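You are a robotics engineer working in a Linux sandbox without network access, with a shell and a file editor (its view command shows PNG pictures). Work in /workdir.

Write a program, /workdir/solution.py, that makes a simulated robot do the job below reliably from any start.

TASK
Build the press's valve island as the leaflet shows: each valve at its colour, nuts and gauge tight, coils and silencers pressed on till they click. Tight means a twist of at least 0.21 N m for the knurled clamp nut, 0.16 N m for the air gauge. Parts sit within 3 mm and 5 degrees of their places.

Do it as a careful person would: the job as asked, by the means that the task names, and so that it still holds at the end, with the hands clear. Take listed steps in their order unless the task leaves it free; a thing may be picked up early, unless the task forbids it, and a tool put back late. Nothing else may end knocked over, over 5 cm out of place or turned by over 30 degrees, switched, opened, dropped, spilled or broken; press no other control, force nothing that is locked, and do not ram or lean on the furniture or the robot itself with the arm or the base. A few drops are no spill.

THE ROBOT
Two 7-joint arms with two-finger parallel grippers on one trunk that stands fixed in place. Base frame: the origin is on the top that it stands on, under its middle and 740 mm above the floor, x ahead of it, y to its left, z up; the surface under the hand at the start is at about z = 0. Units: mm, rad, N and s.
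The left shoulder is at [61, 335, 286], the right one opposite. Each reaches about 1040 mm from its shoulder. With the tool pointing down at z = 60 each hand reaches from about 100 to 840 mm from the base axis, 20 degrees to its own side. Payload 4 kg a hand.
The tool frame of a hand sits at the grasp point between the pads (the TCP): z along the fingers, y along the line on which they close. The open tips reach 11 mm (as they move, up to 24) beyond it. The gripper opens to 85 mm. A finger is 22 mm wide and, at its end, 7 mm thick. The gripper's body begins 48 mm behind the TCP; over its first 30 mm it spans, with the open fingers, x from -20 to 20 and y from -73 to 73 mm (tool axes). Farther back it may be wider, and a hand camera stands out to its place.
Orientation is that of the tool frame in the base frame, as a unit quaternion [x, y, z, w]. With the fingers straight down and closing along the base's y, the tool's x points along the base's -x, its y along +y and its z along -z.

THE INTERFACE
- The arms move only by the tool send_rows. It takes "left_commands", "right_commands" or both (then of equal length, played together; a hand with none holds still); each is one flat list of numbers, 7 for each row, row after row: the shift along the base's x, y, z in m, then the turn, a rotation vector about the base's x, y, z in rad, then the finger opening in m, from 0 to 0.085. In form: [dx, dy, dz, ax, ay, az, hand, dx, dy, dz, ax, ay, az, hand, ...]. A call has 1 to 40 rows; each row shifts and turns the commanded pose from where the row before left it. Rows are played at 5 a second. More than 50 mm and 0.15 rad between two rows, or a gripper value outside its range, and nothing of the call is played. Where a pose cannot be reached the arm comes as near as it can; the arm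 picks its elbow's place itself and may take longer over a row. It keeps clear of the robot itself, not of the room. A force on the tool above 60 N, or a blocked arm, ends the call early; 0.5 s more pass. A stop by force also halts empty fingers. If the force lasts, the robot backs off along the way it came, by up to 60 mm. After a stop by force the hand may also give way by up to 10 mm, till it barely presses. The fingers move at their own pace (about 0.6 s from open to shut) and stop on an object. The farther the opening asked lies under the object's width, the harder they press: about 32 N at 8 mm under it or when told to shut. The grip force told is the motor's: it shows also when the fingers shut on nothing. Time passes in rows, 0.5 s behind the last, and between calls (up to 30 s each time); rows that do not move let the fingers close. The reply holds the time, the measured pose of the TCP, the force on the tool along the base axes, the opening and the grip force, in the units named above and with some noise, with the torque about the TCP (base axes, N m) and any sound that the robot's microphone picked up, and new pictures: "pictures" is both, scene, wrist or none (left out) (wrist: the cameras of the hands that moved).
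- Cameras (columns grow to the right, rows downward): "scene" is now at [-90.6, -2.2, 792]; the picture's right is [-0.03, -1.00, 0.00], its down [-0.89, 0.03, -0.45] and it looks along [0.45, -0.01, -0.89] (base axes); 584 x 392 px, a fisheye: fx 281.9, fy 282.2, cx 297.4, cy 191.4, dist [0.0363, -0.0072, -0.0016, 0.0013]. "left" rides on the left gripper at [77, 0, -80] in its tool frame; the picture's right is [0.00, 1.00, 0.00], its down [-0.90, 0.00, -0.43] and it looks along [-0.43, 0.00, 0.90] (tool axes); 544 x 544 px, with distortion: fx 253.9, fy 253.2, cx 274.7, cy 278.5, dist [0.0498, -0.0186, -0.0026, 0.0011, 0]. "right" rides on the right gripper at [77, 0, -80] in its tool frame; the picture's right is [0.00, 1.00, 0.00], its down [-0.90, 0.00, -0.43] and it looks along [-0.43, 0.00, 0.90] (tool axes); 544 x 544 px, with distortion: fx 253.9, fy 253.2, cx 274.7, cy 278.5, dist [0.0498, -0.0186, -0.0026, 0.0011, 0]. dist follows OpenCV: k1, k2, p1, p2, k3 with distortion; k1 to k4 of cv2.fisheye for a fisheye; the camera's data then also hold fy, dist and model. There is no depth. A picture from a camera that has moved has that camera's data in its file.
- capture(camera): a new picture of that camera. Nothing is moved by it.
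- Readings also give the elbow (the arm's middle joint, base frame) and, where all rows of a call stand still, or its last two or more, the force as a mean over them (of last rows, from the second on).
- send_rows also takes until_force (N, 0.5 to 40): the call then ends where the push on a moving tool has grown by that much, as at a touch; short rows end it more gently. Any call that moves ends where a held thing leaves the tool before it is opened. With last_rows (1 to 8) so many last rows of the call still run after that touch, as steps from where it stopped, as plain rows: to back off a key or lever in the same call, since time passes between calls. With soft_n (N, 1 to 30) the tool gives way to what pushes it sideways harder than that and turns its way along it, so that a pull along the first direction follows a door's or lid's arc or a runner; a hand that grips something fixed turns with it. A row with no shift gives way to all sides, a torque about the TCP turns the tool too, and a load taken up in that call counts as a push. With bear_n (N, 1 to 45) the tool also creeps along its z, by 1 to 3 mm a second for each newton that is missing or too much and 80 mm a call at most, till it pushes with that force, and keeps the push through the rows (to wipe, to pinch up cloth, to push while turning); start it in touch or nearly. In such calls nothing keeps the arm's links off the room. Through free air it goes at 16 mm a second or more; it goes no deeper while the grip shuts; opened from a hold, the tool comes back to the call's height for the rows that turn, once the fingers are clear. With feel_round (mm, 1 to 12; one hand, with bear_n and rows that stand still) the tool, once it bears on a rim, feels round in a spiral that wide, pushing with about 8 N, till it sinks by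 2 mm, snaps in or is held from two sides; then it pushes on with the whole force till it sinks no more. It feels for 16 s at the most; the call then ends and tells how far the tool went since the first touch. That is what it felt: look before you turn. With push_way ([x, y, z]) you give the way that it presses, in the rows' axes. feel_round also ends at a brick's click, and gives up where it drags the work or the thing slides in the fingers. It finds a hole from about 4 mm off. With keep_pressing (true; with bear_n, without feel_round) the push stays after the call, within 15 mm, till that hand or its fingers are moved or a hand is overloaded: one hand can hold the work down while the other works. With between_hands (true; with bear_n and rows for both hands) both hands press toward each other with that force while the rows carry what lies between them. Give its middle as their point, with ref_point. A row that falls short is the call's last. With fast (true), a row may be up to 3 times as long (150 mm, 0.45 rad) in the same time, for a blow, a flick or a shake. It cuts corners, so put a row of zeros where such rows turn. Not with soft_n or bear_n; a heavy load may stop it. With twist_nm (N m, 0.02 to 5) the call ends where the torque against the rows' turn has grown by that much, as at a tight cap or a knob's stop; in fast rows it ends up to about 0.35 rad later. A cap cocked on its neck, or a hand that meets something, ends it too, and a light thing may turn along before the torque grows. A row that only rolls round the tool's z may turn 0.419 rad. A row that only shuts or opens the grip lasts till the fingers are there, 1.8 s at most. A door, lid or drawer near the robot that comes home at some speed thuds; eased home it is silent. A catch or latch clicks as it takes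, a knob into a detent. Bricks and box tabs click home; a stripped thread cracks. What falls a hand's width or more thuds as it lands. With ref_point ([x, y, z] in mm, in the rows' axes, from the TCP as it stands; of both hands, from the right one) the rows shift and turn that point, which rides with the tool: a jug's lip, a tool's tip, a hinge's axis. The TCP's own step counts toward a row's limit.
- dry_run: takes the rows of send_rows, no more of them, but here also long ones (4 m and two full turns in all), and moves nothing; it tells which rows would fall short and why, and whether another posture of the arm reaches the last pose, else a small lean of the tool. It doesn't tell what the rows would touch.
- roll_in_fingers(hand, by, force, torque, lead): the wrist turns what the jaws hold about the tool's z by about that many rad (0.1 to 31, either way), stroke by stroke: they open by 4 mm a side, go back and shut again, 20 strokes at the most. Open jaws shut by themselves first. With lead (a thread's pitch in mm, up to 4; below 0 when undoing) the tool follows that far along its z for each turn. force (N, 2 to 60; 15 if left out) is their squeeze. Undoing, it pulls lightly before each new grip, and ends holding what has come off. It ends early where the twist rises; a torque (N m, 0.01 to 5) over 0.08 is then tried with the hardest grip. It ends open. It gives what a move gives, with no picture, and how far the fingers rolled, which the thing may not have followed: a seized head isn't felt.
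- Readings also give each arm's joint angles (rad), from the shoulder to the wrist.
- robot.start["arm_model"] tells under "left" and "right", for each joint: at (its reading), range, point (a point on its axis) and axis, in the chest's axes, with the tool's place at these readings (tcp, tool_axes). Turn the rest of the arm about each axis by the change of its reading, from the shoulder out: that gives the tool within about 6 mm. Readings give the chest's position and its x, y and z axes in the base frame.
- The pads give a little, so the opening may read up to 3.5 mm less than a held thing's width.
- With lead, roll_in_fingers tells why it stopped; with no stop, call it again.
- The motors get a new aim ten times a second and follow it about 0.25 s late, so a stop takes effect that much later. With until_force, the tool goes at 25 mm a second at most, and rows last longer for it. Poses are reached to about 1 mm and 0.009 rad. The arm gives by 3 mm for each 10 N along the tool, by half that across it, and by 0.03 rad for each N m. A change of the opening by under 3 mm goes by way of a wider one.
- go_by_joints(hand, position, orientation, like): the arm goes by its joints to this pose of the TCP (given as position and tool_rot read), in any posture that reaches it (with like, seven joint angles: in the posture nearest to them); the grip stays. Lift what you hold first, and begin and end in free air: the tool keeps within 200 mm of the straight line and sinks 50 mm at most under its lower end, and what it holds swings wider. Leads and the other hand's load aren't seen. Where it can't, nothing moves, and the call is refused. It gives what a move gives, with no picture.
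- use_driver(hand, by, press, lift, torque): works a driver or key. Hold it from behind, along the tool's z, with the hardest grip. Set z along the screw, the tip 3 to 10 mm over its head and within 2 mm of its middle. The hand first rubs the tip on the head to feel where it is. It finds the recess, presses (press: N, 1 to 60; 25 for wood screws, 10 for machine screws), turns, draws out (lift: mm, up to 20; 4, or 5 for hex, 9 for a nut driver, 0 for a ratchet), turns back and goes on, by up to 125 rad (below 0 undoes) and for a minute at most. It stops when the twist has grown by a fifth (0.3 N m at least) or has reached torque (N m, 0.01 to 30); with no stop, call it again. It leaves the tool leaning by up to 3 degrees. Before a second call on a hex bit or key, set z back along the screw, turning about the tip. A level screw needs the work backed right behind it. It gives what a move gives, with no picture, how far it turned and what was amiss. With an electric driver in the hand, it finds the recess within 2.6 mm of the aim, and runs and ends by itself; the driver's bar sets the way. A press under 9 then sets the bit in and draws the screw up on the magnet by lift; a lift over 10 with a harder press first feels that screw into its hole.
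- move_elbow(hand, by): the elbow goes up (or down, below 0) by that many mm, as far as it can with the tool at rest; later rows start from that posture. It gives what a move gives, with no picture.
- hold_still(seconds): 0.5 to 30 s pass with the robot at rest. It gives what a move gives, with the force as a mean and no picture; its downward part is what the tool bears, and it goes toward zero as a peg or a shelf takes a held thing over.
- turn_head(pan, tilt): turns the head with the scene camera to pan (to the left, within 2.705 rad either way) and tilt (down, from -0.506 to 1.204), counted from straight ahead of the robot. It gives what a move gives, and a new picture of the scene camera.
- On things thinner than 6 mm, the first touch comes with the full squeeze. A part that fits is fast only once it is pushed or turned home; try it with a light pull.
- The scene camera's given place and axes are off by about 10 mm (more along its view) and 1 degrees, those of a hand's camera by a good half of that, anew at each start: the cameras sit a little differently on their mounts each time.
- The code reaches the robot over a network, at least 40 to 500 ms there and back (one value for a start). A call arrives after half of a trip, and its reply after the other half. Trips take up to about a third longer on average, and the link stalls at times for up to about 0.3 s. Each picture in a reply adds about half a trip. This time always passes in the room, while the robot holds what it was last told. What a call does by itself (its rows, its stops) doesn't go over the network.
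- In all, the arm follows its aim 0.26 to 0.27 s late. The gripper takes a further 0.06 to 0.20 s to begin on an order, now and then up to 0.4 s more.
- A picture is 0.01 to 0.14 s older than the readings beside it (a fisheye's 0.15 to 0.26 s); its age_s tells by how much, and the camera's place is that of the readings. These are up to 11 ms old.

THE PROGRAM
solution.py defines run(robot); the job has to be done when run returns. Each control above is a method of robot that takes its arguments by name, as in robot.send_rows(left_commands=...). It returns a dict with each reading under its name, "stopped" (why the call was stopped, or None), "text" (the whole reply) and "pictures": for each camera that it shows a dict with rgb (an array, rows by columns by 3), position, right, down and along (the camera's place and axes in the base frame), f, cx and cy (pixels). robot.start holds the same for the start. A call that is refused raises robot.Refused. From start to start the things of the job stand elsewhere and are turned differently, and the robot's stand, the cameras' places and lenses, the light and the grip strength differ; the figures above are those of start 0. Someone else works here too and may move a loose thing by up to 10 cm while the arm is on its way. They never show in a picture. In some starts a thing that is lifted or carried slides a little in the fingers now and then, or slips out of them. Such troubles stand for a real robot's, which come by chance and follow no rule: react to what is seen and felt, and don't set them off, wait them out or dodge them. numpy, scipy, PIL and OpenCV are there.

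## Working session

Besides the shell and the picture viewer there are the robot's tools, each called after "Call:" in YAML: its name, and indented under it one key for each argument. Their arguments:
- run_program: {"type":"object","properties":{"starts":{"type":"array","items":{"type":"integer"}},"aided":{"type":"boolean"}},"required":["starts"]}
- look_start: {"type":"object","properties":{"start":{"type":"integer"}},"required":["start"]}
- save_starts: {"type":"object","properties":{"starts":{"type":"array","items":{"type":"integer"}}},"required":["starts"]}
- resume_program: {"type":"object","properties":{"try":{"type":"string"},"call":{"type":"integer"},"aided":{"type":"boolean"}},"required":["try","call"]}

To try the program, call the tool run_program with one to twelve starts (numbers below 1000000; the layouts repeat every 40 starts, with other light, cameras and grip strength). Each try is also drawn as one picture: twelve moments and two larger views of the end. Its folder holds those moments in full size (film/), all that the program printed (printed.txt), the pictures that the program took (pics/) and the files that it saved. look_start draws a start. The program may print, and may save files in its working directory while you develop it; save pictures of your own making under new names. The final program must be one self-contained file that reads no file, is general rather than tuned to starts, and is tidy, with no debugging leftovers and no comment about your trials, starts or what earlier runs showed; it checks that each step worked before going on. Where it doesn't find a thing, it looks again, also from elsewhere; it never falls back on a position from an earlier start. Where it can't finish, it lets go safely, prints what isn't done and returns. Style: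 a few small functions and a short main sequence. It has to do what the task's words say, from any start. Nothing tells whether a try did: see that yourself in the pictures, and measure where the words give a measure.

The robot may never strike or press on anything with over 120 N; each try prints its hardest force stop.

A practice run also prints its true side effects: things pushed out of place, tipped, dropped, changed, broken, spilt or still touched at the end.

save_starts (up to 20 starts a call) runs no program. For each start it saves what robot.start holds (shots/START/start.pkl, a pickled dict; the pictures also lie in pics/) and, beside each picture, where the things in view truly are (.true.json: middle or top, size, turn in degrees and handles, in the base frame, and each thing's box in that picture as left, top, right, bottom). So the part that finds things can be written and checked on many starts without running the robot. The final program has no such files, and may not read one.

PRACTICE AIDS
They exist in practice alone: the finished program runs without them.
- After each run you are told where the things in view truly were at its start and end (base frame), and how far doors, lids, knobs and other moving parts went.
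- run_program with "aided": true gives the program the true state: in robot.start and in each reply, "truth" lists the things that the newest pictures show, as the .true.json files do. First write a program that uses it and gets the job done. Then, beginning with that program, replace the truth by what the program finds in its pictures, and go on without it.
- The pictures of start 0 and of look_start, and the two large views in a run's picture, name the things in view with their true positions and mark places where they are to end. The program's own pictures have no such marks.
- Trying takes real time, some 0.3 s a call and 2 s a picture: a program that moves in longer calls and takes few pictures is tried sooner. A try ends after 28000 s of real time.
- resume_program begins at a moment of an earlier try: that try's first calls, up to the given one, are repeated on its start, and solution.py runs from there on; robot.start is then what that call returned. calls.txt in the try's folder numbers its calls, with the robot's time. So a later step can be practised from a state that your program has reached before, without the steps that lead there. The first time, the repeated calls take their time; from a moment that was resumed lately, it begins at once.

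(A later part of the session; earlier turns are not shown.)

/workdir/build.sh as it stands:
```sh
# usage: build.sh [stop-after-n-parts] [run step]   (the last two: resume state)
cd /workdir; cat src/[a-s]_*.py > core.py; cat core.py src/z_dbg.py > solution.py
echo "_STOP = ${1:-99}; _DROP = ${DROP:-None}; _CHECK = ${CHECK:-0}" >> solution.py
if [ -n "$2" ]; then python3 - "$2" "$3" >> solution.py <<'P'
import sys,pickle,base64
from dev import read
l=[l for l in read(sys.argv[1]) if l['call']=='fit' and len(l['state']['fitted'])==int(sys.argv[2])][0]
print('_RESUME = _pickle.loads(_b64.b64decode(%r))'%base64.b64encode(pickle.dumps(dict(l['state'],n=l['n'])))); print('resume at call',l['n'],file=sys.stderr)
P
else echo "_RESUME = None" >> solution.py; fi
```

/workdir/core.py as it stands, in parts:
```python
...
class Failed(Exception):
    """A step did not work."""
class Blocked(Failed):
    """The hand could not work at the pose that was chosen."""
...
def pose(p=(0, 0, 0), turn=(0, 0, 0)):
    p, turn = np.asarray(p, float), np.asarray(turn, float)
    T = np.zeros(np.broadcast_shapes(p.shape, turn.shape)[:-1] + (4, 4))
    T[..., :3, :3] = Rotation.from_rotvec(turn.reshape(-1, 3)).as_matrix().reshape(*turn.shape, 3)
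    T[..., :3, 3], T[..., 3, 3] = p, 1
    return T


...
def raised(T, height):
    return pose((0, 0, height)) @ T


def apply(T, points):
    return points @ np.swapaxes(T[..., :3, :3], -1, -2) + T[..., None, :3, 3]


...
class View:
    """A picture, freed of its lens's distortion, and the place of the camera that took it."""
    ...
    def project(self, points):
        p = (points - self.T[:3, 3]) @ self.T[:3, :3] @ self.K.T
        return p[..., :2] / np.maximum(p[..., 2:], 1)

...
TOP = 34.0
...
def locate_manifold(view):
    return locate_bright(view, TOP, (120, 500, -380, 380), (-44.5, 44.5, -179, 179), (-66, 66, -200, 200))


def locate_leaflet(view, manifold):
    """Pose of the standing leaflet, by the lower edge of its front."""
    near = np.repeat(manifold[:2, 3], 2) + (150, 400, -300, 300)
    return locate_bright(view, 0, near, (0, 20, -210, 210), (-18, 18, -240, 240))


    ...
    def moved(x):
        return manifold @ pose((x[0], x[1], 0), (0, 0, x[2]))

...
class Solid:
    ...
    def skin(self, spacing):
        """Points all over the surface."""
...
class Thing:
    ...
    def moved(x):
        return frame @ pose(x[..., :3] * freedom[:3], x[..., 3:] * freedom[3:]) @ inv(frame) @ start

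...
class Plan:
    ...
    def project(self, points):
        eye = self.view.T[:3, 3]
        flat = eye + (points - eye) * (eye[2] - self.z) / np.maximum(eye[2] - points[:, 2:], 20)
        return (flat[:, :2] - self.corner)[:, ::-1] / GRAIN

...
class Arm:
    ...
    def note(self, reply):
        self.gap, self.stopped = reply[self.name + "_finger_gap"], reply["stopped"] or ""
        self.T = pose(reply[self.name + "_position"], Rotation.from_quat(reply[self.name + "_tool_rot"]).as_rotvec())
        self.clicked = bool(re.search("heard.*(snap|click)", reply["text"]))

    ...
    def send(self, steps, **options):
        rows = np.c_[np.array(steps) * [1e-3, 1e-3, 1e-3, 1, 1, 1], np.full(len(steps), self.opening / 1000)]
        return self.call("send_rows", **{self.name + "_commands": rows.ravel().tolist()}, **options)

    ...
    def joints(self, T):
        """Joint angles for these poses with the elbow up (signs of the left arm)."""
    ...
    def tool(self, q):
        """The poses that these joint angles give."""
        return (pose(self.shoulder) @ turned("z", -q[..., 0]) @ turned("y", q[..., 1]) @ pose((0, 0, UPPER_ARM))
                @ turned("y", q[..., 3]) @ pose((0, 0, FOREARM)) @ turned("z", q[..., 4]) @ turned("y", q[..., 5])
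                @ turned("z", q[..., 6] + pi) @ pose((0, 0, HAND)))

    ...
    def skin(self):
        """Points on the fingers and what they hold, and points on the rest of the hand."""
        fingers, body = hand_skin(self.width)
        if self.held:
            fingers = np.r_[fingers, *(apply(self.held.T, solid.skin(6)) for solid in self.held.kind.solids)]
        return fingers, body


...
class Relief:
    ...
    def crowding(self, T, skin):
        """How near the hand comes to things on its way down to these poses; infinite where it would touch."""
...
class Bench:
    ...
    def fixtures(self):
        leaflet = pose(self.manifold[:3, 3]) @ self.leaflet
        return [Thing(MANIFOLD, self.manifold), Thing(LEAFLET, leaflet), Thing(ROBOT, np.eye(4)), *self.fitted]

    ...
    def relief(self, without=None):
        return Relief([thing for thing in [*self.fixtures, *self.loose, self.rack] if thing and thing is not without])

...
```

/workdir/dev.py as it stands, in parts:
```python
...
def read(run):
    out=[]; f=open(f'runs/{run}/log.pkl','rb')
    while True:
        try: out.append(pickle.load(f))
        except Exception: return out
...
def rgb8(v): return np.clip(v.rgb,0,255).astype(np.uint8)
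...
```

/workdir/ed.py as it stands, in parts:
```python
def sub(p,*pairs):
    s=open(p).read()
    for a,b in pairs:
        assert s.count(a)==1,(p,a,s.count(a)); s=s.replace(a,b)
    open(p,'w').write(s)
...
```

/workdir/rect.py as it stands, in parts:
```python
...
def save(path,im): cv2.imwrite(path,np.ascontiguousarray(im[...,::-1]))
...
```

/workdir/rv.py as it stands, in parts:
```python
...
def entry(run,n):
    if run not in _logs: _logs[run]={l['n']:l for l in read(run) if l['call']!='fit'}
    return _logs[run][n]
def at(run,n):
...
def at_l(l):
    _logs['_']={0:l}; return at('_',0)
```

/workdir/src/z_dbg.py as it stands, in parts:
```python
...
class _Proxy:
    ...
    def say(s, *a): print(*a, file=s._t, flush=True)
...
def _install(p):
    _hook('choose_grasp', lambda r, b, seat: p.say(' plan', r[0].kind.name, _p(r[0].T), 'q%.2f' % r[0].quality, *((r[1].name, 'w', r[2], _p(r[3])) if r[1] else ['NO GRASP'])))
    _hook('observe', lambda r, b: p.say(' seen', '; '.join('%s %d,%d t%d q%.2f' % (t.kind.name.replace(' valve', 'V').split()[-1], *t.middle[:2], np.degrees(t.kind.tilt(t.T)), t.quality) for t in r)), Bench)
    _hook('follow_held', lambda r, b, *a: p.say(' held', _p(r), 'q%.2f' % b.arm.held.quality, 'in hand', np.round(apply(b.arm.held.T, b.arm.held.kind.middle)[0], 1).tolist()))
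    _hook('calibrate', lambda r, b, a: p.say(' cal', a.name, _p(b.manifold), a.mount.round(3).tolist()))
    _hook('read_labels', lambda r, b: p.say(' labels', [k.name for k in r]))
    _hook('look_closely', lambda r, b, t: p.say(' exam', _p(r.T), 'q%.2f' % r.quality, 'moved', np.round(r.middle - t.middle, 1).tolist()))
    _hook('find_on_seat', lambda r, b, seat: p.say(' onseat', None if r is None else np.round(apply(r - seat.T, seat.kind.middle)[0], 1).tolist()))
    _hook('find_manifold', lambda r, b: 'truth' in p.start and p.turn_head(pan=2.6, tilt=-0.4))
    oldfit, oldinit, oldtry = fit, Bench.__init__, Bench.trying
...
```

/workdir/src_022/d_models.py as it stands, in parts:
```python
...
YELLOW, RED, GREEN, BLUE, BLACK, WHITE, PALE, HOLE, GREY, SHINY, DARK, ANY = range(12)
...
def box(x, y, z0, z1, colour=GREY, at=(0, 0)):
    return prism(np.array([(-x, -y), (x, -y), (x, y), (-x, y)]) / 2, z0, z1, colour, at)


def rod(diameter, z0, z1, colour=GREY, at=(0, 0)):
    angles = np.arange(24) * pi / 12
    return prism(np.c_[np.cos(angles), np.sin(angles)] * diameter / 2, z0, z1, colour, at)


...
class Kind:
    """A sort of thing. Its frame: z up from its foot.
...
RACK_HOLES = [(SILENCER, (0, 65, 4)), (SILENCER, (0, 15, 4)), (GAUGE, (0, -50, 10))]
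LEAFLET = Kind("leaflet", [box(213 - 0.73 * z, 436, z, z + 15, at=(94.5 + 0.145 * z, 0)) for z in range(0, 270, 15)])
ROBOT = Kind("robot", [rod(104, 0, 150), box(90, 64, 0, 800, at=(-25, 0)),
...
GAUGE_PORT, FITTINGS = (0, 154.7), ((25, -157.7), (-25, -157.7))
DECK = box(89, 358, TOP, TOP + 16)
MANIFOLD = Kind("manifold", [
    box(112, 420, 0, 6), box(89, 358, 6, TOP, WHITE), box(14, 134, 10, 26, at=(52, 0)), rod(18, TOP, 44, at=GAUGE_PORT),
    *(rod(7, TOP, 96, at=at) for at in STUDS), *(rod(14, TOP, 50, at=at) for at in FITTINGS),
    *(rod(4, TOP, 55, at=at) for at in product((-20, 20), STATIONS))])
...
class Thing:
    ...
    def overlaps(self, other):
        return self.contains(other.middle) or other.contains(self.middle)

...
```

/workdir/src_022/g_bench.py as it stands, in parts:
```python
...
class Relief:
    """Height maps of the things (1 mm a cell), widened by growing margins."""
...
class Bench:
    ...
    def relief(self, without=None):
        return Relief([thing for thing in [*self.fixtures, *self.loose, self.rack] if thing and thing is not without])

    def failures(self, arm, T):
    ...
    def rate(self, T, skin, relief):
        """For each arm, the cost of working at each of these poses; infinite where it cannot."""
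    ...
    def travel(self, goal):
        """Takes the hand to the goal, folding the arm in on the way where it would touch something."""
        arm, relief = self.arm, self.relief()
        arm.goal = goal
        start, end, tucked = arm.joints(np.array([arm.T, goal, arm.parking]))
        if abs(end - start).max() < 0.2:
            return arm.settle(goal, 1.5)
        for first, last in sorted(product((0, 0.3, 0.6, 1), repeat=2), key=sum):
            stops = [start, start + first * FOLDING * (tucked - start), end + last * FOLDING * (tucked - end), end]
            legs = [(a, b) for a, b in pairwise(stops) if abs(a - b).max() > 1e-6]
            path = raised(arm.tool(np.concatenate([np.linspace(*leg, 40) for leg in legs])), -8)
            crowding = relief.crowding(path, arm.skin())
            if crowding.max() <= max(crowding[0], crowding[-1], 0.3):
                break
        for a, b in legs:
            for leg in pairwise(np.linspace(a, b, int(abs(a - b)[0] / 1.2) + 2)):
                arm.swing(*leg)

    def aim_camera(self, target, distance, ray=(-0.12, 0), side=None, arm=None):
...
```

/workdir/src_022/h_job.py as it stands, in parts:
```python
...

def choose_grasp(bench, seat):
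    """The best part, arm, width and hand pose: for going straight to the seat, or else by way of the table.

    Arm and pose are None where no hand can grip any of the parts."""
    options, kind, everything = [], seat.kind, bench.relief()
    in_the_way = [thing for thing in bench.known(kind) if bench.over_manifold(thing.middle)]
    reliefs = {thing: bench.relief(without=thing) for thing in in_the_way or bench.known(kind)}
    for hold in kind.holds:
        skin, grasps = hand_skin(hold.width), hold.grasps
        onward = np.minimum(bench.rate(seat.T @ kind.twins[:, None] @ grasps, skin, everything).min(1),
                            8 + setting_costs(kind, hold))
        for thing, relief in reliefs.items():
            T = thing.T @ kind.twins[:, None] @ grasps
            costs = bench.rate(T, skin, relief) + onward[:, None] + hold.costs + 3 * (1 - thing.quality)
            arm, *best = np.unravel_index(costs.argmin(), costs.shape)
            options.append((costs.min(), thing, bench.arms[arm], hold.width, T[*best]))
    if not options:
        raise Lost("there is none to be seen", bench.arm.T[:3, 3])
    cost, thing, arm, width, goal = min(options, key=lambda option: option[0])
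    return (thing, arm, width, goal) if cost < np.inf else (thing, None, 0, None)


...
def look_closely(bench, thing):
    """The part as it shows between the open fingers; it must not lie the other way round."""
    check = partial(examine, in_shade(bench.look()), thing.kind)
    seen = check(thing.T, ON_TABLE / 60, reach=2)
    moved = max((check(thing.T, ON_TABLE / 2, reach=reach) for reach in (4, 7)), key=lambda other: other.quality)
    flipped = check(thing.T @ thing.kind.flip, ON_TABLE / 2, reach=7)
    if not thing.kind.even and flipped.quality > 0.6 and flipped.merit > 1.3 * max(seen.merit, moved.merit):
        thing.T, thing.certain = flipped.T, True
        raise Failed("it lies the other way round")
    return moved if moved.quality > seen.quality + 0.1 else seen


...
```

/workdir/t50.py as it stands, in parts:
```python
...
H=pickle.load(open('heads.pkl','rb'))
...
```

View /workdir/pics/m.png

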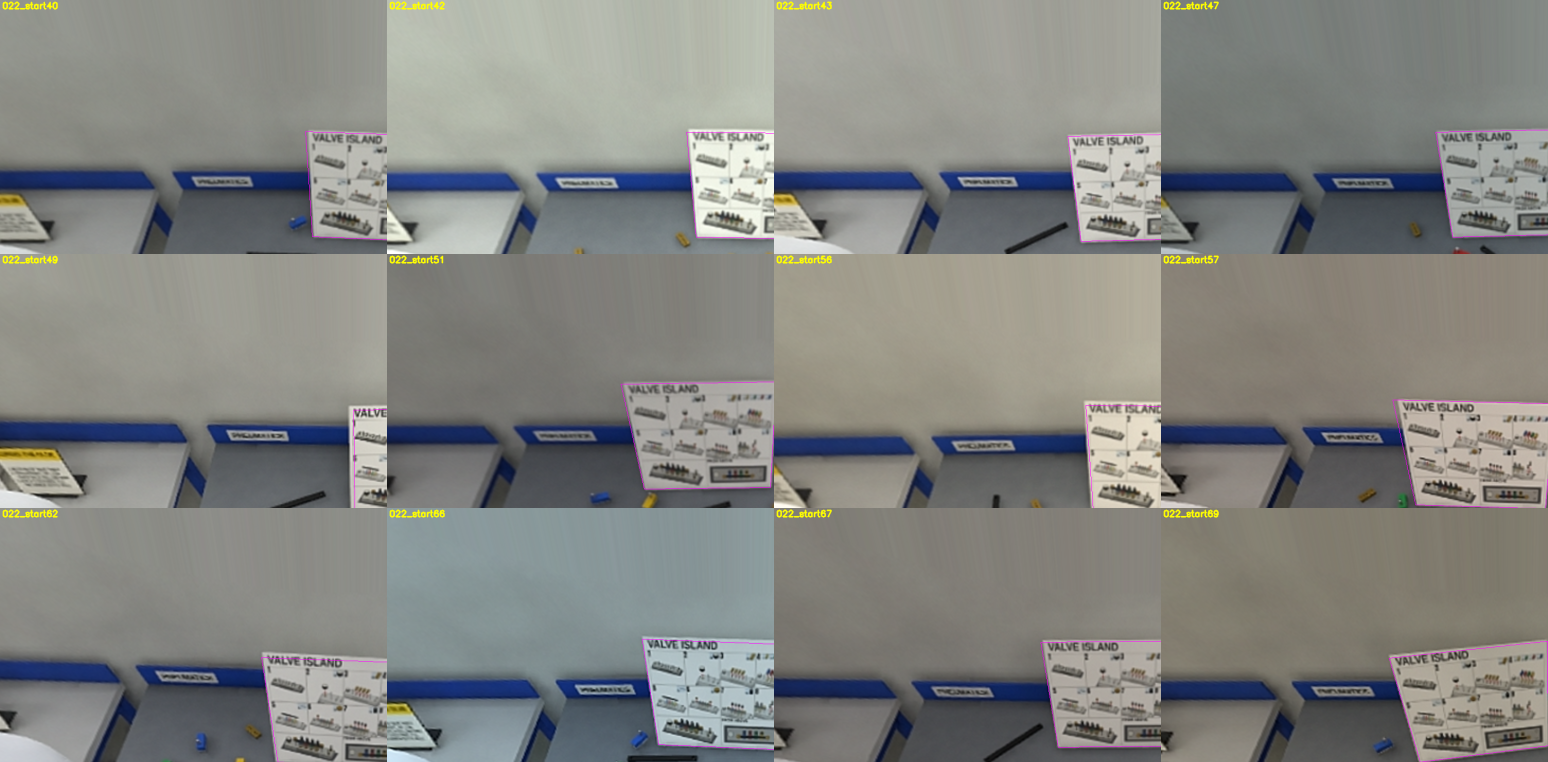

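```bash
cd /workdir && cat src/b_view.py; sed -n 40,80p src/c_cal.py
```

```text
# ---------------------------------------------------------------- pictures

CAMERA = np.array([77.0, 0, -80])


class View:
    """A picture, freed of its lens's distortion, and the place of the camera that took it."""

    def __init__(self, picture, hand=None, gap=85.0, mount=np.zeros(6)):
        self.hand, self.gap = hand, gap
        lens = np.array([[picture["f"], 0, picture["cx"]], [0, picture["fy"], picture["cy"]], [0, 0, 1]])
        size, dist = picture["rgb"].shape[1::-1], np.array(picture["dist"], float)
        if picture["model"] == "fisheye":
            size, self.K = (900, 600), np.array([[280.0, 0, 450], [0, 280, 300], [0, 0, 1]])
            maps = cv2.fisheye.initUndistortRectifyMap(lens, dist[:4], np.eye(3), self.K, size, cv2.CV_32F)
        else:
            self.K = lens
            maps = cv2.initUndistortRectifyMap(lens, dist, np.eye(3), lens, size, cv2.CV_32F)
        self.rgb = cv2.remap(np.float32(picture["rgb"]), *maps, cv2.INTER_CUBIC, borderMode=cv2.BORDER_REPLICATE)
        self.grey = self.rgb.mean(2)
        self.nominal = pose(picture["position"] if hand is None else apply(hand, CAMERA)[0])
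        axes = np.array([picture["right"], picture["down"], picture["along"]]).T
        self.nominal[:3, :3] = Rotation.from_matrix(axes).as_matrix()
        self.remount(mount)

    def remount(self, mount):
        self.T = self.nominal @ pose(mount[:3], mount[3:])
        return self

    def project(self, points):
        p = (points - self.T[:3, 3]) @ self.T[:3, :3] @ self.K.T
        return p[..., :2] / np.maximum(p[..., 2:], 1)

    def ground(self, pixels, z=0.0):
        """Where the rays of these pixels meet the level plane at height z."""
        rays = np.concatenate([pixels, np.ones_like(pixels[..., :1])], -1) @ inv(self.K).T @ self.T[:3, :3].T
        return self.T[:3, 3] + rays * (z - self.T[2, 3]) / np.minimum(rays[..., 2:], -1e-3)

    def sample(self, image, points):
        return lookup(image, self.project(points))


def lookup(image, pixels):
    pixels = np.float32(pixels)
    return cv2.remap(image, pixels[..., 0], pixels[..., 1], cv2.INTER_LINEAR, borderMode=cv2.BORDER_REPLICATE)


def level_grid(xs, ys, z):
    return grid(xs, ys, (z,))[:, :, 0]


def best_match(image, template, mask=None):
    """Quality and place (row, column of its middle) of the template's best match."""
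    match = cv2.matchTemplate(image, np.float32(template), cv2.TM_CCOEFF_NORMED, mask=mask)
    match = np.nan_to_num(match, posinf=0, neginf=0)
    i, j = np.unravel_index(match.argmax(), match.shape)
    return match[i, j], i + template.shape[0] // 2, j + template.shape[1] // 2
    points = level_grid(np.arange(-20 - reach, 20 + reach, 0.5), np.arange(-70 - reach, 70 + reach, 0.5), TOP)
    offsets = level_grid(np.arange(-20, 20.1, 0.5), np.arange(-70, 70.1, 0.5), TOP)
    image, matches = view.sample(view.grey, apply(manifold, points)), []
    for scale in ((0.95, 0.95, 1), (1, 1, 1), (1.05, 1.05, 1)):
        template = norm(offsets[:, :, None] - PORTS * scale, axis=-1).min(-1).clip(2, 4.5)
        matches.append((*best_match(image, template), scale))
    quality, i, j, scale = max(matches, key=lambda match: match[0])
    around = level_grid(np.arange(-6, 6.1, 0.25), np.arange(-6, 6.1, 0.25), 0)
    r = norm(around, axis=-1)
    eye = (inv(manifold) @ view.T)[:3, 3]
    ports, pixels = [], []
    for port in PORTS[PORTS[:, 0] * eye[0] < 1.5 * eye[2]]:
        centre = port * scale + points[i, j] * (1, 1, 0)
        for _ in range(6):
            patch = view.sample(view.grey, apply(manifold, centre + around))
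            light, dark = np.median(patch[(r > 4.5) & (r < 6)]), patch[r < 1.5].mean()
            depth = (light - patch) / max(light - dark, 1)
            weight = np.clip(depth - 0.3, 0, 0.6) * (r < 4.8)
            centre = centre + np.tensordot(weight, around, 2) / (weight.sum() + 1e-9)
        if quality > 0.4 and dark < 0.65 * light and depth[(r > 4.3) & (r < 4.9)].max() < 0.4:
            ports.append(port)
            pixels.append(view.project(apply(manifold, centre))[0])
    return [(view, np.array(ports), np.array(pixels))] if len(ports) >= 5 else []


def adjust(sightings, manifold):
    """The manifold's pose and the camera's mounting error that best explain the ports seen, and the misfit."""
    def moved(x):
        return manifold @ pose((x[0], x[1], 0), (0, 0, x[2]))

    def errors(x):
        misses = [view.remount(x[3:]).project(apply(moved(x), ports)) - pixels for view, ports, pixels in sightings]
        return np.r_[np.concatenate(misses).ravel() / 0.2, x / np.repeat((100, 6, 0.012), 3)]

    x = least_squares(errors, np.zeros(9), x_scale="jac").x
    result = least_squares(errors, x, loss="soft_l1", x_scale="jac")
    return moved(result.x), result.x[3:], np.percentile(abs(result.fun), 85) * 0.2
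```

```bash
cd /workdir && python3 - <<'P'
from t50 import *
for run,(pic,M) in H.items():
    v=S.View(pic); m=S.locate_manifold(v); L=S.locate_leaflet(v,m)
    print(run[2:].replace('_start',':'),np.round((m-M)[:2,3]).astype(int),np.round((L-m)[:2,3]).astype(int),end=' | ')
ims=[]
for l in read('022_start62'):
    if l['call']!='fit' and l['r'].get('pictures') and l['call']=='send_rows' and 'observe' in l['stack']:
        b,v=at_l(l); L=b.fixtures[1].T
        pts=S.apply(L,np.array([(0,y,0) for y in range(-210,211,30)],float)); px=v.project(pts)
        ok=((px>0)&(px<544)).all(1)&((pts-v.T[:3,3])@v.T[:3,2]>0)
        if ok.sum()>=8:
            im=rgb8(v).copy(); cv2.polylines(im,[np.int32(px[ok])],False,(255,0,255),1); cv2.putText(im,str(l['n']),(4,26),0,.9,(255,255,0),2); ims.append(cv2.resize(im,None,fx=.55,fy=.55,interpolation=cv2.INTER_AREA))
print(len(ims)); ims=ims[:5]+ims[5:-3][::max(1,(len(ims)-8)//7)][:7]+ims[-3:]
save('pics/m.png',mont(ims,5))
P
```

```text
8:1 [-2  5] [273  -6] | 8:10 [6 0] [270  60] | 8:13 [0 3] [249 -45] | 8:14 [ -5 -13] [267 -33] | 8:15 [ 4 22] [285   3] | 8:18 [-2 -3] [285  51] | 8:21 [-26 -20] [231  63] | 8:24 [6 0] [288 -57] | 8:4 [-8 -4] [276 -81] | 8:5 [22  6] [276 -54] | 8:7 [ 4 13] [285   3] | 8:8 [ 3 11] [291 -78] | 9:1 [-5 -1] [276   0] | 9:13 [0 3] [249 -45] | 9:19 [  0 -10] [270 -12] | 9:20 [ 4 19] [237 -48] | 9:22 [-2  2] [171 -12] | 9:23 [16 -4] [309 -18] | 9:25 [ 4 -5] [231  27] | 9:26 [-2  0] [264 120] | 9:27 [-17  -3] [288 -18] | 9:28 [-5  2] [228  36] | 9:29 [-11  -4] [252  42] | 9:6 [ 3 -7] [234 -60] | 1:1 [-2  5] [273  -6] | 1:12 [13  6] [243  39] | 1:13 [0 3] [249 -45] | 1:19 [  0 -10] [270 -12] | 1:20 [ 4 19] [237 -48] | 1:23 [16 -4] [309 -18] | 1:25 [ 4 -5] [231  27] | 1:26 [-2  0] [267 123] | 1:27 [-17  -4] [288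 -18] | 1:28 [-5  2] [228  42] | 1:29 [-11  -4] [252  42] | 1:6 [ 3 -7] [234 -60] | 2:40 [ 4 23] [267   9] | 2:42 [-8 -2] [279 -57] | 2:43 [  1 -26] [267 -24] | 2:47 [-2  4] [288  -3] | 2:49 [15 -6] [222  -3] | 2:51 [-2 23] [291  42] | 2:56 [3 0] [246 -45] | 2:57 [-8 -4] [222  69] | 2:62 [19  8] [177 -18] | 2:66 [-2 -3] [270 120] | 2:67 [-20   0] [291 -24] | 2:69 [-8  5] [252  45] | 56
```

View /workdir/pics/m.png

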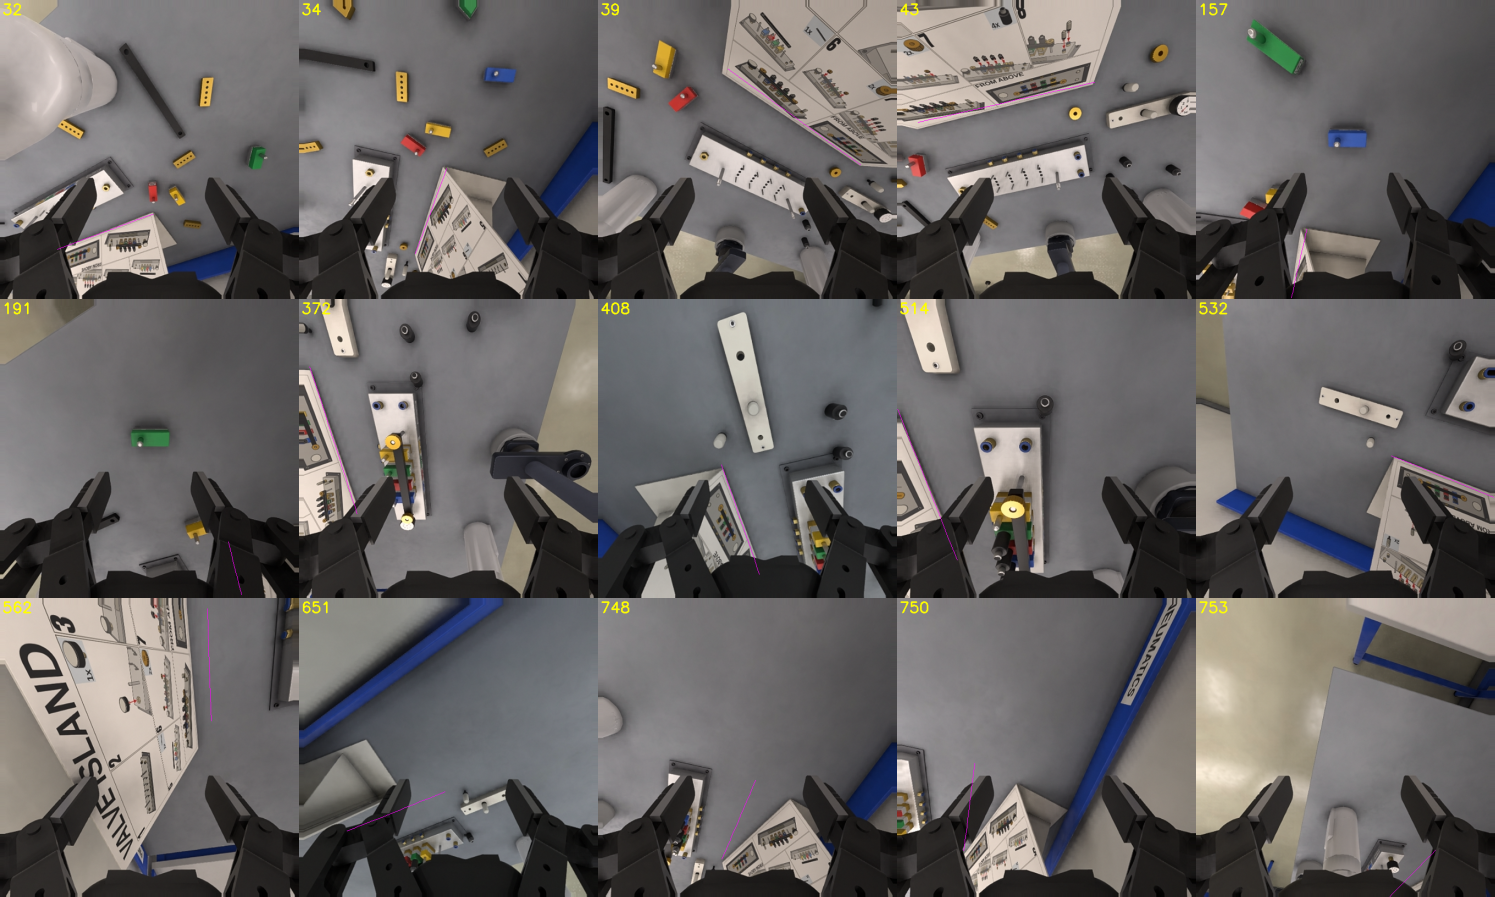

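```bash
cd /workdir && grep "^   #5[3-6][0-9] " runs/022_start62/log.txt | sed -n 4,34p | cut -c4-130; python3 - <<'P'
from rv import *
ims=[]
for l in read('022_start62'):
    if l['call']=='send_rows' and l['r'].get('pictures') and 534<l['n']<572:
        b,v=at_l(l); L=b.fixtures[1].T
        pts=S.apply(L,np.array([(0,y,0) for y in range(-210,211,30)]+[(135,y,265) for y in range(210,-211,-30)],float)); px=v.project(pts)
        ok=((px>-300)&(px<844)).all(1)&((pts-v.T[:3,3])@v.T[:3,2]>0)
        im=rgb8(v).copy()
        for p in px[ok]: cv2.circle(im,tuple(np.int32(p)),3,(255,0,255),-1)
        cv2.putText(im,str(l['n']),(4,26),0,.9,(255,255,0),2); ims.append(cv2.resize(im,None,fx=.55,fy=.55,interpolation=cv2.INTER_AREA))
save('pics/m.png',mont(ims[:10],5))
P
```

```text
#533 2024s l travel.swing n0  (141.4 -179.2 283.7 y180 t-11) F[0, 0, 0] g85.1 q[1.3, 0.4, -0.1, 1.5, -0.0, 1.1, 1.8] 
#534 2025s l travel.swing n0  (151.4 -249.7 250.6 y180 t-15) F[0, 0, -1] g85.1 q[1.4, 0.5, 0.0, 1.4, -0.1, 1.0, 1.8] 
#535 2026s l look.look n2  (151.2 -249.6 251.2 y180 t-15) F[0, 0, 1] g85.1  PIC
#536 2031s l travel.swing n0  (390.3 172.8 259.5 y-165 t-0) F[1, 0, -1] g85.1 q[0.5, 0.2, 0.1, 1.8, -0.0, 1.1, 2.4] 
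#537 2032s l look.look n2  (390.2 172.7 259.4 y-165 t-0) F[0, -1, 0] g85.1  PIC
#538 2036s l travel.swing n0  (46.0 -133.0 235.8 y-163 t-21) F[0, 0, 0] g85.1 q[1.5, 0.6, 0.0, 1.3, -0.2, 1.5, 1.5] 
#539 2038s l look.look n2  (46.1 -132.9 235.8 y-163 t-21) F[1, -1, 1] g85.1  PIC
#540 2044s l travel.swing n0  (174.8 131.0 288.2 y-165 t-0) F[0, 0, 0] g85.1 q[1.1, -0.2, 0.0, 2.1, 0.0, 1.2, 1.8] 
#541 2045s l travel.swing n0  (150.4 172.6 260.2 y-165 t-0) F[0, 1, 0] g85.1 q[1.1, -0.3, 0.0, 2.2, 0.0, 1.2, 1.8] 
#542 2046s l look.look n2  (150.5 172.4 260.2 y-165 t-0) F[0, 0, 0] g85.1  PIC
#543 2052s l travel.swing n0  (321.8 352.8 305.1 y-92 t-0) F[0, 0, 0] g85.1 q[-0.1, -0.1, 0.0, 2.0, 0.0, 1.3, 1.7] 
#544 2056s l travel.swing n0  (176.1 650.1 340.3 y-20 t-0) F[0, -1, -2] g85.1 q[-1.1, 0.1, 0.1, 1.7, -0.0, 1.4, 1.6] 
#545 2058s r travel.swing n0  (512.1 -521.4 324.7 y100 t-0) F[0, 0, 0] g84.6 q[-0.4, 0.4, -0.0, 1.2, 0.0, 1.5, 2.1] 
#546 2062s r travel.swing n0  (621.4 -76.7 259.6 y180 t-0) F[0, -1, 0] g84.6 q[0.4, 0.8, 0.0, 0.8, -0.0, 1.5, 2.7] 
#547 2063s r look.look n2  (621.5 -77.2 260.0 y180 t-0) F[0, -1, 0] g84.6  PIC
#548 2068s r travel.swing n0  (370.3 -190.3 340.5 y180 t-0) F[0, 0, 0] g84.6 q[0.4, 0.1, -0.1, 1.7, 0.0, 1.4, 2.7] 
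#549 2070s r travel.swing n0  (176.6 -9.7 340.2 y-156 t-0) F[0, 0, -1] g84.6 q[1.2, 0.1, -0.1, 1.7, 0.0, 1.4, 2.3] 
#550 2073s r swing.swing n0  (43.2 10.0 339.9 y-144 t-0) F[0, 0, 0] g84.6 q[1.7, 0.1, 0.0, 1.7, -0.0, 1.4, 2.2] 
#551 2076s r travel.swing n0  (375.1 -2.7 314.7 y-177 t-0) F[1, 0, 0] g84.6 q[0.8, 0.3, -0.0, 1.4, 0.0, 1.4, 2.4] 
#552 2079s r travel.swing n0  (616.5 -335.1 259.3 y150 t-0) F[1, 0, 0] g84.6 q[-0.0, 0.6, -0.0, 1.1, 0.0, 1.4, 2.6] 
#553 2080s r look.look n2  (616.2 -334.7 259.7 y150 t-0) F[1, 0, 0] g84.6  PIC
#554 2084s r travel.swing n0  (430.3 -591.9 315.0 y85 t-0) F[0, 0, 0] g84.6 q[-0.6, 0.3, 0.0, 1.4, -0.0, 1.4, 2.1] 
#555 2086s r travel.swing n0  (175.7 -650.3 339.9 y20 t-0) F[0, 0, 0] g84.6 q[-1.1, 0.1, 0.1, 1.7, -0.0, 1.4, 1.6] 
#556 2087s l travel.swing n0  (177.6 650.0 340.2 y-20 t-0) F[0, 1, -1] g85.1 q[-1.1, 0.1, 0.1, 1.7, -0.0, 1.4, 1.6] 
#557 2091s l travel.swing n0  (397.2 375.2 340.4 y-68 t-0) F[0, 0, -1] g85.1 q[-0.1, 0.1, -0.0, 1.7, 0.0, 1.4, 1.3] 
#558 2094s l travel.swing n0  (256.4 52.5 340.1 y-117 t-0) F[0, 0, 0] g85.1 q[0.9, 0.1, -0.0, 1.7, 0.0, 1.4, 1.1] 
#559 2096s l swing.swing n0  (84.8 -9.4 339.7 y-141 t-0) F[0, 0, -1] g85.1 q[1.4, 0.1, -0.2, 1.7, 0.0, 1.4, 1.0] 
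#560 2099s l travel.swing n0  (350.7 -14.3 314.4 y-123 t-0) F[0, 0, 0] g85.1 q[0.9, 0.3, 0.0, 1.4, -0.0, 1.4, 1.3] 
#561 2102s l travel.swing n0  (596.9 195.7 268.1 y-105 t-2) F[-1, -5, 10] g86.1 q[0.2, 0.6, 0.0, 1.2, -0.0, 1.4, 1.6] 
#562 2103s l look.look n2  (597.3 195.7 268.0 y-105 t-2) F[0, -4, 12] g86.1  PIC
#563 2106s l travel.swing n0  (458.3 542.5 317.9 y-62 t-1) F[0, -1, 0] g85.0 q[-0.5, 0.3, -0.0, 1.4, -0.0, 1.4, 1.6] 
```

View /workdir/pics/m.png

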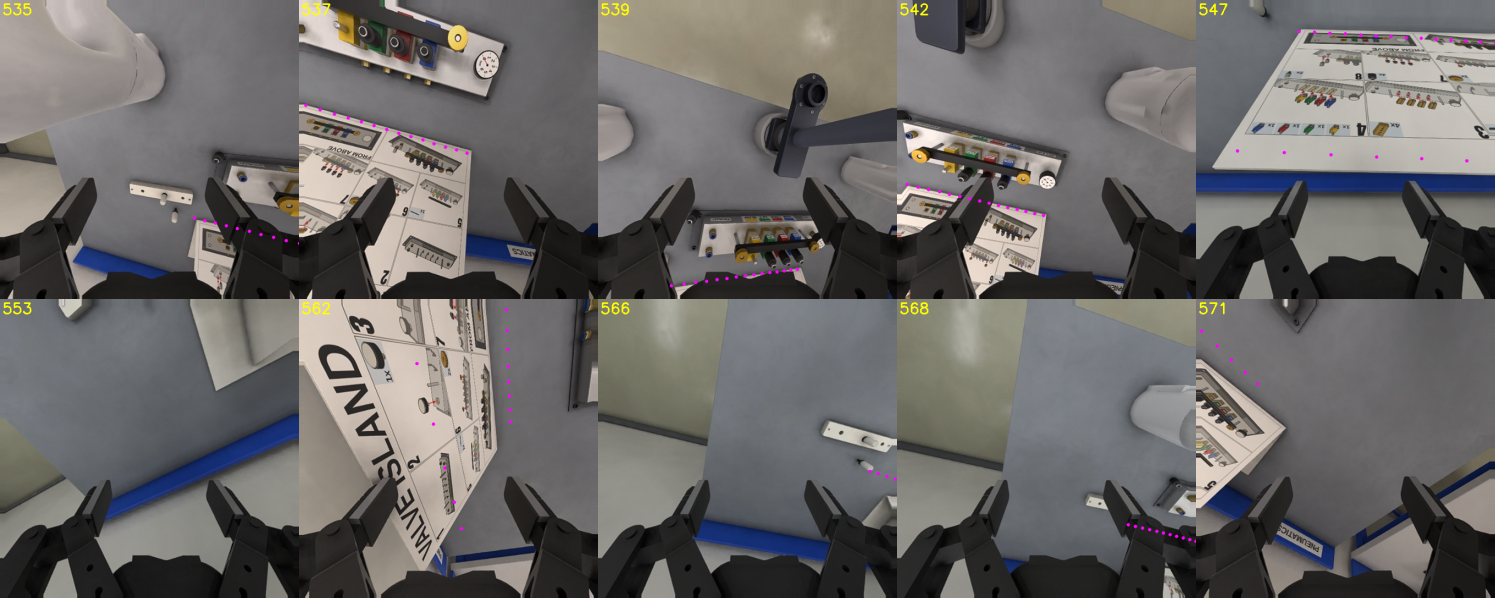

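```bash
cd /workdir && cat > t51.py <<'P'
from rv import *
from itertools import product,pairwise
b,v=at('022_start62',553); l=entry('022_start62',561); arm=b.arms[0]; arm.note(entry('022_start62',559)['r']); arm.width=75
goal=S.pose(l['kw']['position'],Rotation.from_quat(l['kw']['orientation']).as_rotvec()); relief=b.relief()
print(goal[:3,3],relief.crowding(goal[None],arm.skin()),relief.crowding(S.raised(goal,-8)[None],arm.skin()))
start,end,tucked=arm.joints(np.array([arm.T,goal,arm.parking]))
for first,last in [(0,0),(0,.3),(0,1),(1,1)]:
    stops=[start,start+first*S.FOLDING*(tucked-start),end+last*S.FOLDING*(tucked-end),end]
    legs=[(a,c) for a,c in pairwise(stops) if abs(a-c).max()>1e-6]
    c=relief.crowding(S.raised(arm.tool(np.concatenate([np.linspace(*leg,40) for leg in legs])),-8),arm.skin())
    print(first,last,''.join('X' if x==np.inf else '8' if x>.5 else '3' if x else '.' for x in c))
P
python3 t51.py; cat t25.py | head -40; cat t38.py
```

```text
[594.8 198.  260. ] [0.3] [0.8]
0 0 XX83...........................3XXXXXX38
0 0.3 XXX3......................................XXXXXXXXXXXXXXXXXXXXXXXXX8883333.33888
0 1 XXX883..............................................................XXXXXXXX8338
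1 1 XXXXXXXXXXXXXXXXXXXXXXXXXXXXXXXXXXXXXXXXXXX883..............................................................XXXXXXXX8338
"recognition over all observe pictures: t25.py PATTERN"
from rv import *
import glob,collections
from multiprocessing import Pool
def one(run):
    out=[]; cnt=collections.Counter(); rack=None; last=None
    L=[l for l in read(run) if l['call']!='fit' and l['r'].get('pictures') and 'observe' in l['stack']]
    for l in L:
        b,v=at(run,l['n'])
        key=(b.arm.T[:3,3]/20).round().tolist()
        if key==last or l['n']>MAXN: continue
        last=key
        b.loose=[]; b.rack=b.rack or rack; F=b.observe(); rack=b.rack; TR=[t for t in v.truth if t['name']!='leaflet']
        plan=S.Plan(v,v.free); hit=[]
        for t in F:
            m=min(TR,key=lambda u:np.linalg.norm(np.array(u['centre'])-t.middle)) if TR else None
            d=np.linalg.norm(m['centre']-t.middle) if m else 999
            tl=m and (min(m['tilt'],180-m['tilt']) if t.kind.even else m['tilt'])
            ok=m and all(w in m['name'] for w in t.kind.name.split()) and d<10 and abs(np.degrees(t.kind.tilt(t.T))-tl)<30
            if ok: hit.append(m); cnt['ok']+=1
            elif len(v.truth)<16 or d<15: cnt['false']+=1; out.append('%s #%d FALSE %s %s t%.0f q%.2f near %s %.0f t%s dist %.0f'%(run[4:],l['n'],t.kind.name,t.middle.round(),np.degrees(t.kind.tilt(t.T)),t.quality,m and m['name'],d,m and m['tilt'],np.linalg.norm(t.middle-v.T[:3,3])))
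        for m in TR:
            c=np.array(m['centre'],float); ring=c+S.level_grid((-30,0,30),(-30,0,30),0)
            if not any(m is h for h in hit) and c[2]<32 and not b.over_manifold(c) and plan.covers(ring).all() and any(k.name in m['name'] for k in S.PARTS):
                cnt['miss']+=1; out.append('%s #%d MISS %s %s t%d dist %.0f'%(run[4:],l['n'],m['name'],c,m['tilt'],np.linalg.norm(c-v.T[:3,3])))
    return out,cnt
MAXN=int(sys.argv[2]) if len(sys.argv)>2 else 9999
if __name__=='__main__':
  tot=collections.Counter()
  for out,c in Pool(2).imap(one,sorted(p.split('/')[1] for p in glob.glob('runs/'+sys.argv[1]))): tot+=c; print('\n'.join(out))
  print(tot)
from rv import *
run=sys.argv[1]; ims=[]
for n in map(int,sys.argv[3:]):
    b,v=at(run,n); p=np.array(eval(sys.argv[2]),float)
    b.observe()
    near=[t for t in b.loose if np.linalg.norm(t.middle-p)<110]
    print(n,[(t.kind.name,t.middle.round().tolist(),round(float(np.degrees(t.kind.tilt(t.T)))),round(t.quality,2)) for t in near], b.manifold[:3,3].round())
    ims.append(shot(v,p,r=130,sc=2,things=near,label=str(n)))
save('pics/m.png',mont(ims,3))
```

```bash
cd /workdir && python3 - <<'P'
from ed import sub
sub('src/g_bench.py',
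 ('''            crowding = relief.crowding(path, arm.skin())
            if crowding.max() <= max(crowding[0], crowding[-1], 0.3):
                break
''','''            crowding = relief.crowding(path, arm.skin())
            crowding = crowding.clip(np.clip(crowding[-1], 0.3, 0.8))
            if (crowding[1:] <= crowding[:-1]).all():
                break
        else:
            raise Blocked("there is no clear way")
'''),
 ('''        return Relief([thing for thing in [*self.fixtures, *self.loose, self.rack] if thing and thing is not without])
''','''        things = [Thing(FLANGE, self.manifold), *self.fixtures, *self.loose, self.rack]
        return Relief([thing for thing in things if thing and thing is not without])
'''))
sub('src/d_models.py',
 ('''LEAFLET = Kind("leaflet", [box(213 - 0.73 * z, 436, z, z + 15, at=(94.5 + 0.145 * z, 0)) for z in range(0, 270, 15)])''',
  '''LEAFLET = Kind("leaflet and the room behind it",
               [box(332 - 0.51 * z, 444, z, z + 15, at=(154 + 0.255 * z, 0)) for z in range(0, 270, 15)])'''),
 ('''MANIFOLD = Kind("manifold", [
    box(112, 420, 0, 6), box(89, 358, 6, TOP, WHITE), box(14, 134, 10, 26, at=(52, 0)), rod(18, TOP, 44, at=GAUGE_PORT),
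''','''FLANGE = Kind("flange", [box(112, 420, 0, 6)])
MANIFOLD = Kind("manifold", [
    box(89, 358, 0, TOP, WHITE), box(14, 134, 10, 26, at=(52, 0)), rod(18, TOP, 44, at=GAUGE_PORT),
'''))
sub('src/h_job.py',
 ('''def choose_grasp(bench, seat):
    """The best part, arm, width and hand pose: for going straight to the seat, or else by way of the table.

    Arm and pose are None where no hand can grip any of the parts."""''','''def choose_grasp(bench, seat, sought, loyalty):
    """The best part, arm, width and hand pose: for going straight to the seat, or else by way of the table.

    Parts other than the one sought so far cost loyalty more. Arm and pose are None where no hand can grip any."""'''),
 ('''            costs = bench.rate(T, skin, relief) + onward[:, None] + hold.costs + 3 * (1 - thing.quality)
''','''            doubt = 3 * (1 - thing.quality) + (loyalty if sought and not thing.overlaps(sought) else 0)
            costs = bench.rate(T, skin, relief) + onward[:, None] + hold.costs + doubt
'''),
 ('choose_grasp(bench, seat)\n','choose_grasp(bench, seat, sought, attempt ** 2 / 2)\n'),
 ('''    if not thing.kind.even and flipped.quality > 0.6 and flipped.merit > 1.3 * max(seen.merit, moved.merit):
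        thing.T, thing.certain = flipped.T, True
        raise Failed("it lies the other way round")
''','''    on_end = abs(thing.T[2, 2]) > 0.9 and not thing.kind.even
    if on_end and flipped.quality > 0.6 and flipped.merit > 1.3 * max(seen.merit, moved.merit):
        thing.T, thing.certain = flipped.T, True
        raise Blocked("it is the other way up")
'''),
 ('''it must not lie the other way round."""''','''it must not be the other way up."""'''))
sub('src/z_dbg.py',("lambda r, b, seat: p.say(' plan'","lambda r, b, *a: p.say(' plan'"))
P
sh build.sh; python3 t38.py 022_start62 "(224,-156,19)" 507 514 516 526 528 532
```

```text
507 [('coil', [224.0, -159.0, 11.0], 90, np.float64(0.77)), ('coil', [235.0, -126.0, 45.0], 90, np.float64(0.36))] [275.  50.   0.]
514 [('coil', [221.0, -162.0, 11.0], 90, np.float64(0.92))] [275.  50.   0.]
516 [('coil', [223.0, -157.0, 11.0], 90, np.float64(0.72))] [275.  50.   0.]
526 [('clamp bar', [222.0, -57.0, 9.0], 90, np.float64(0.66))] [275.  50.   0.]
528 [('coil', [226.0, -148.0, 11.0], 90, np.float64(0.63))] [275.  50.   0.]
532 [] [275.  50.   0.]
```

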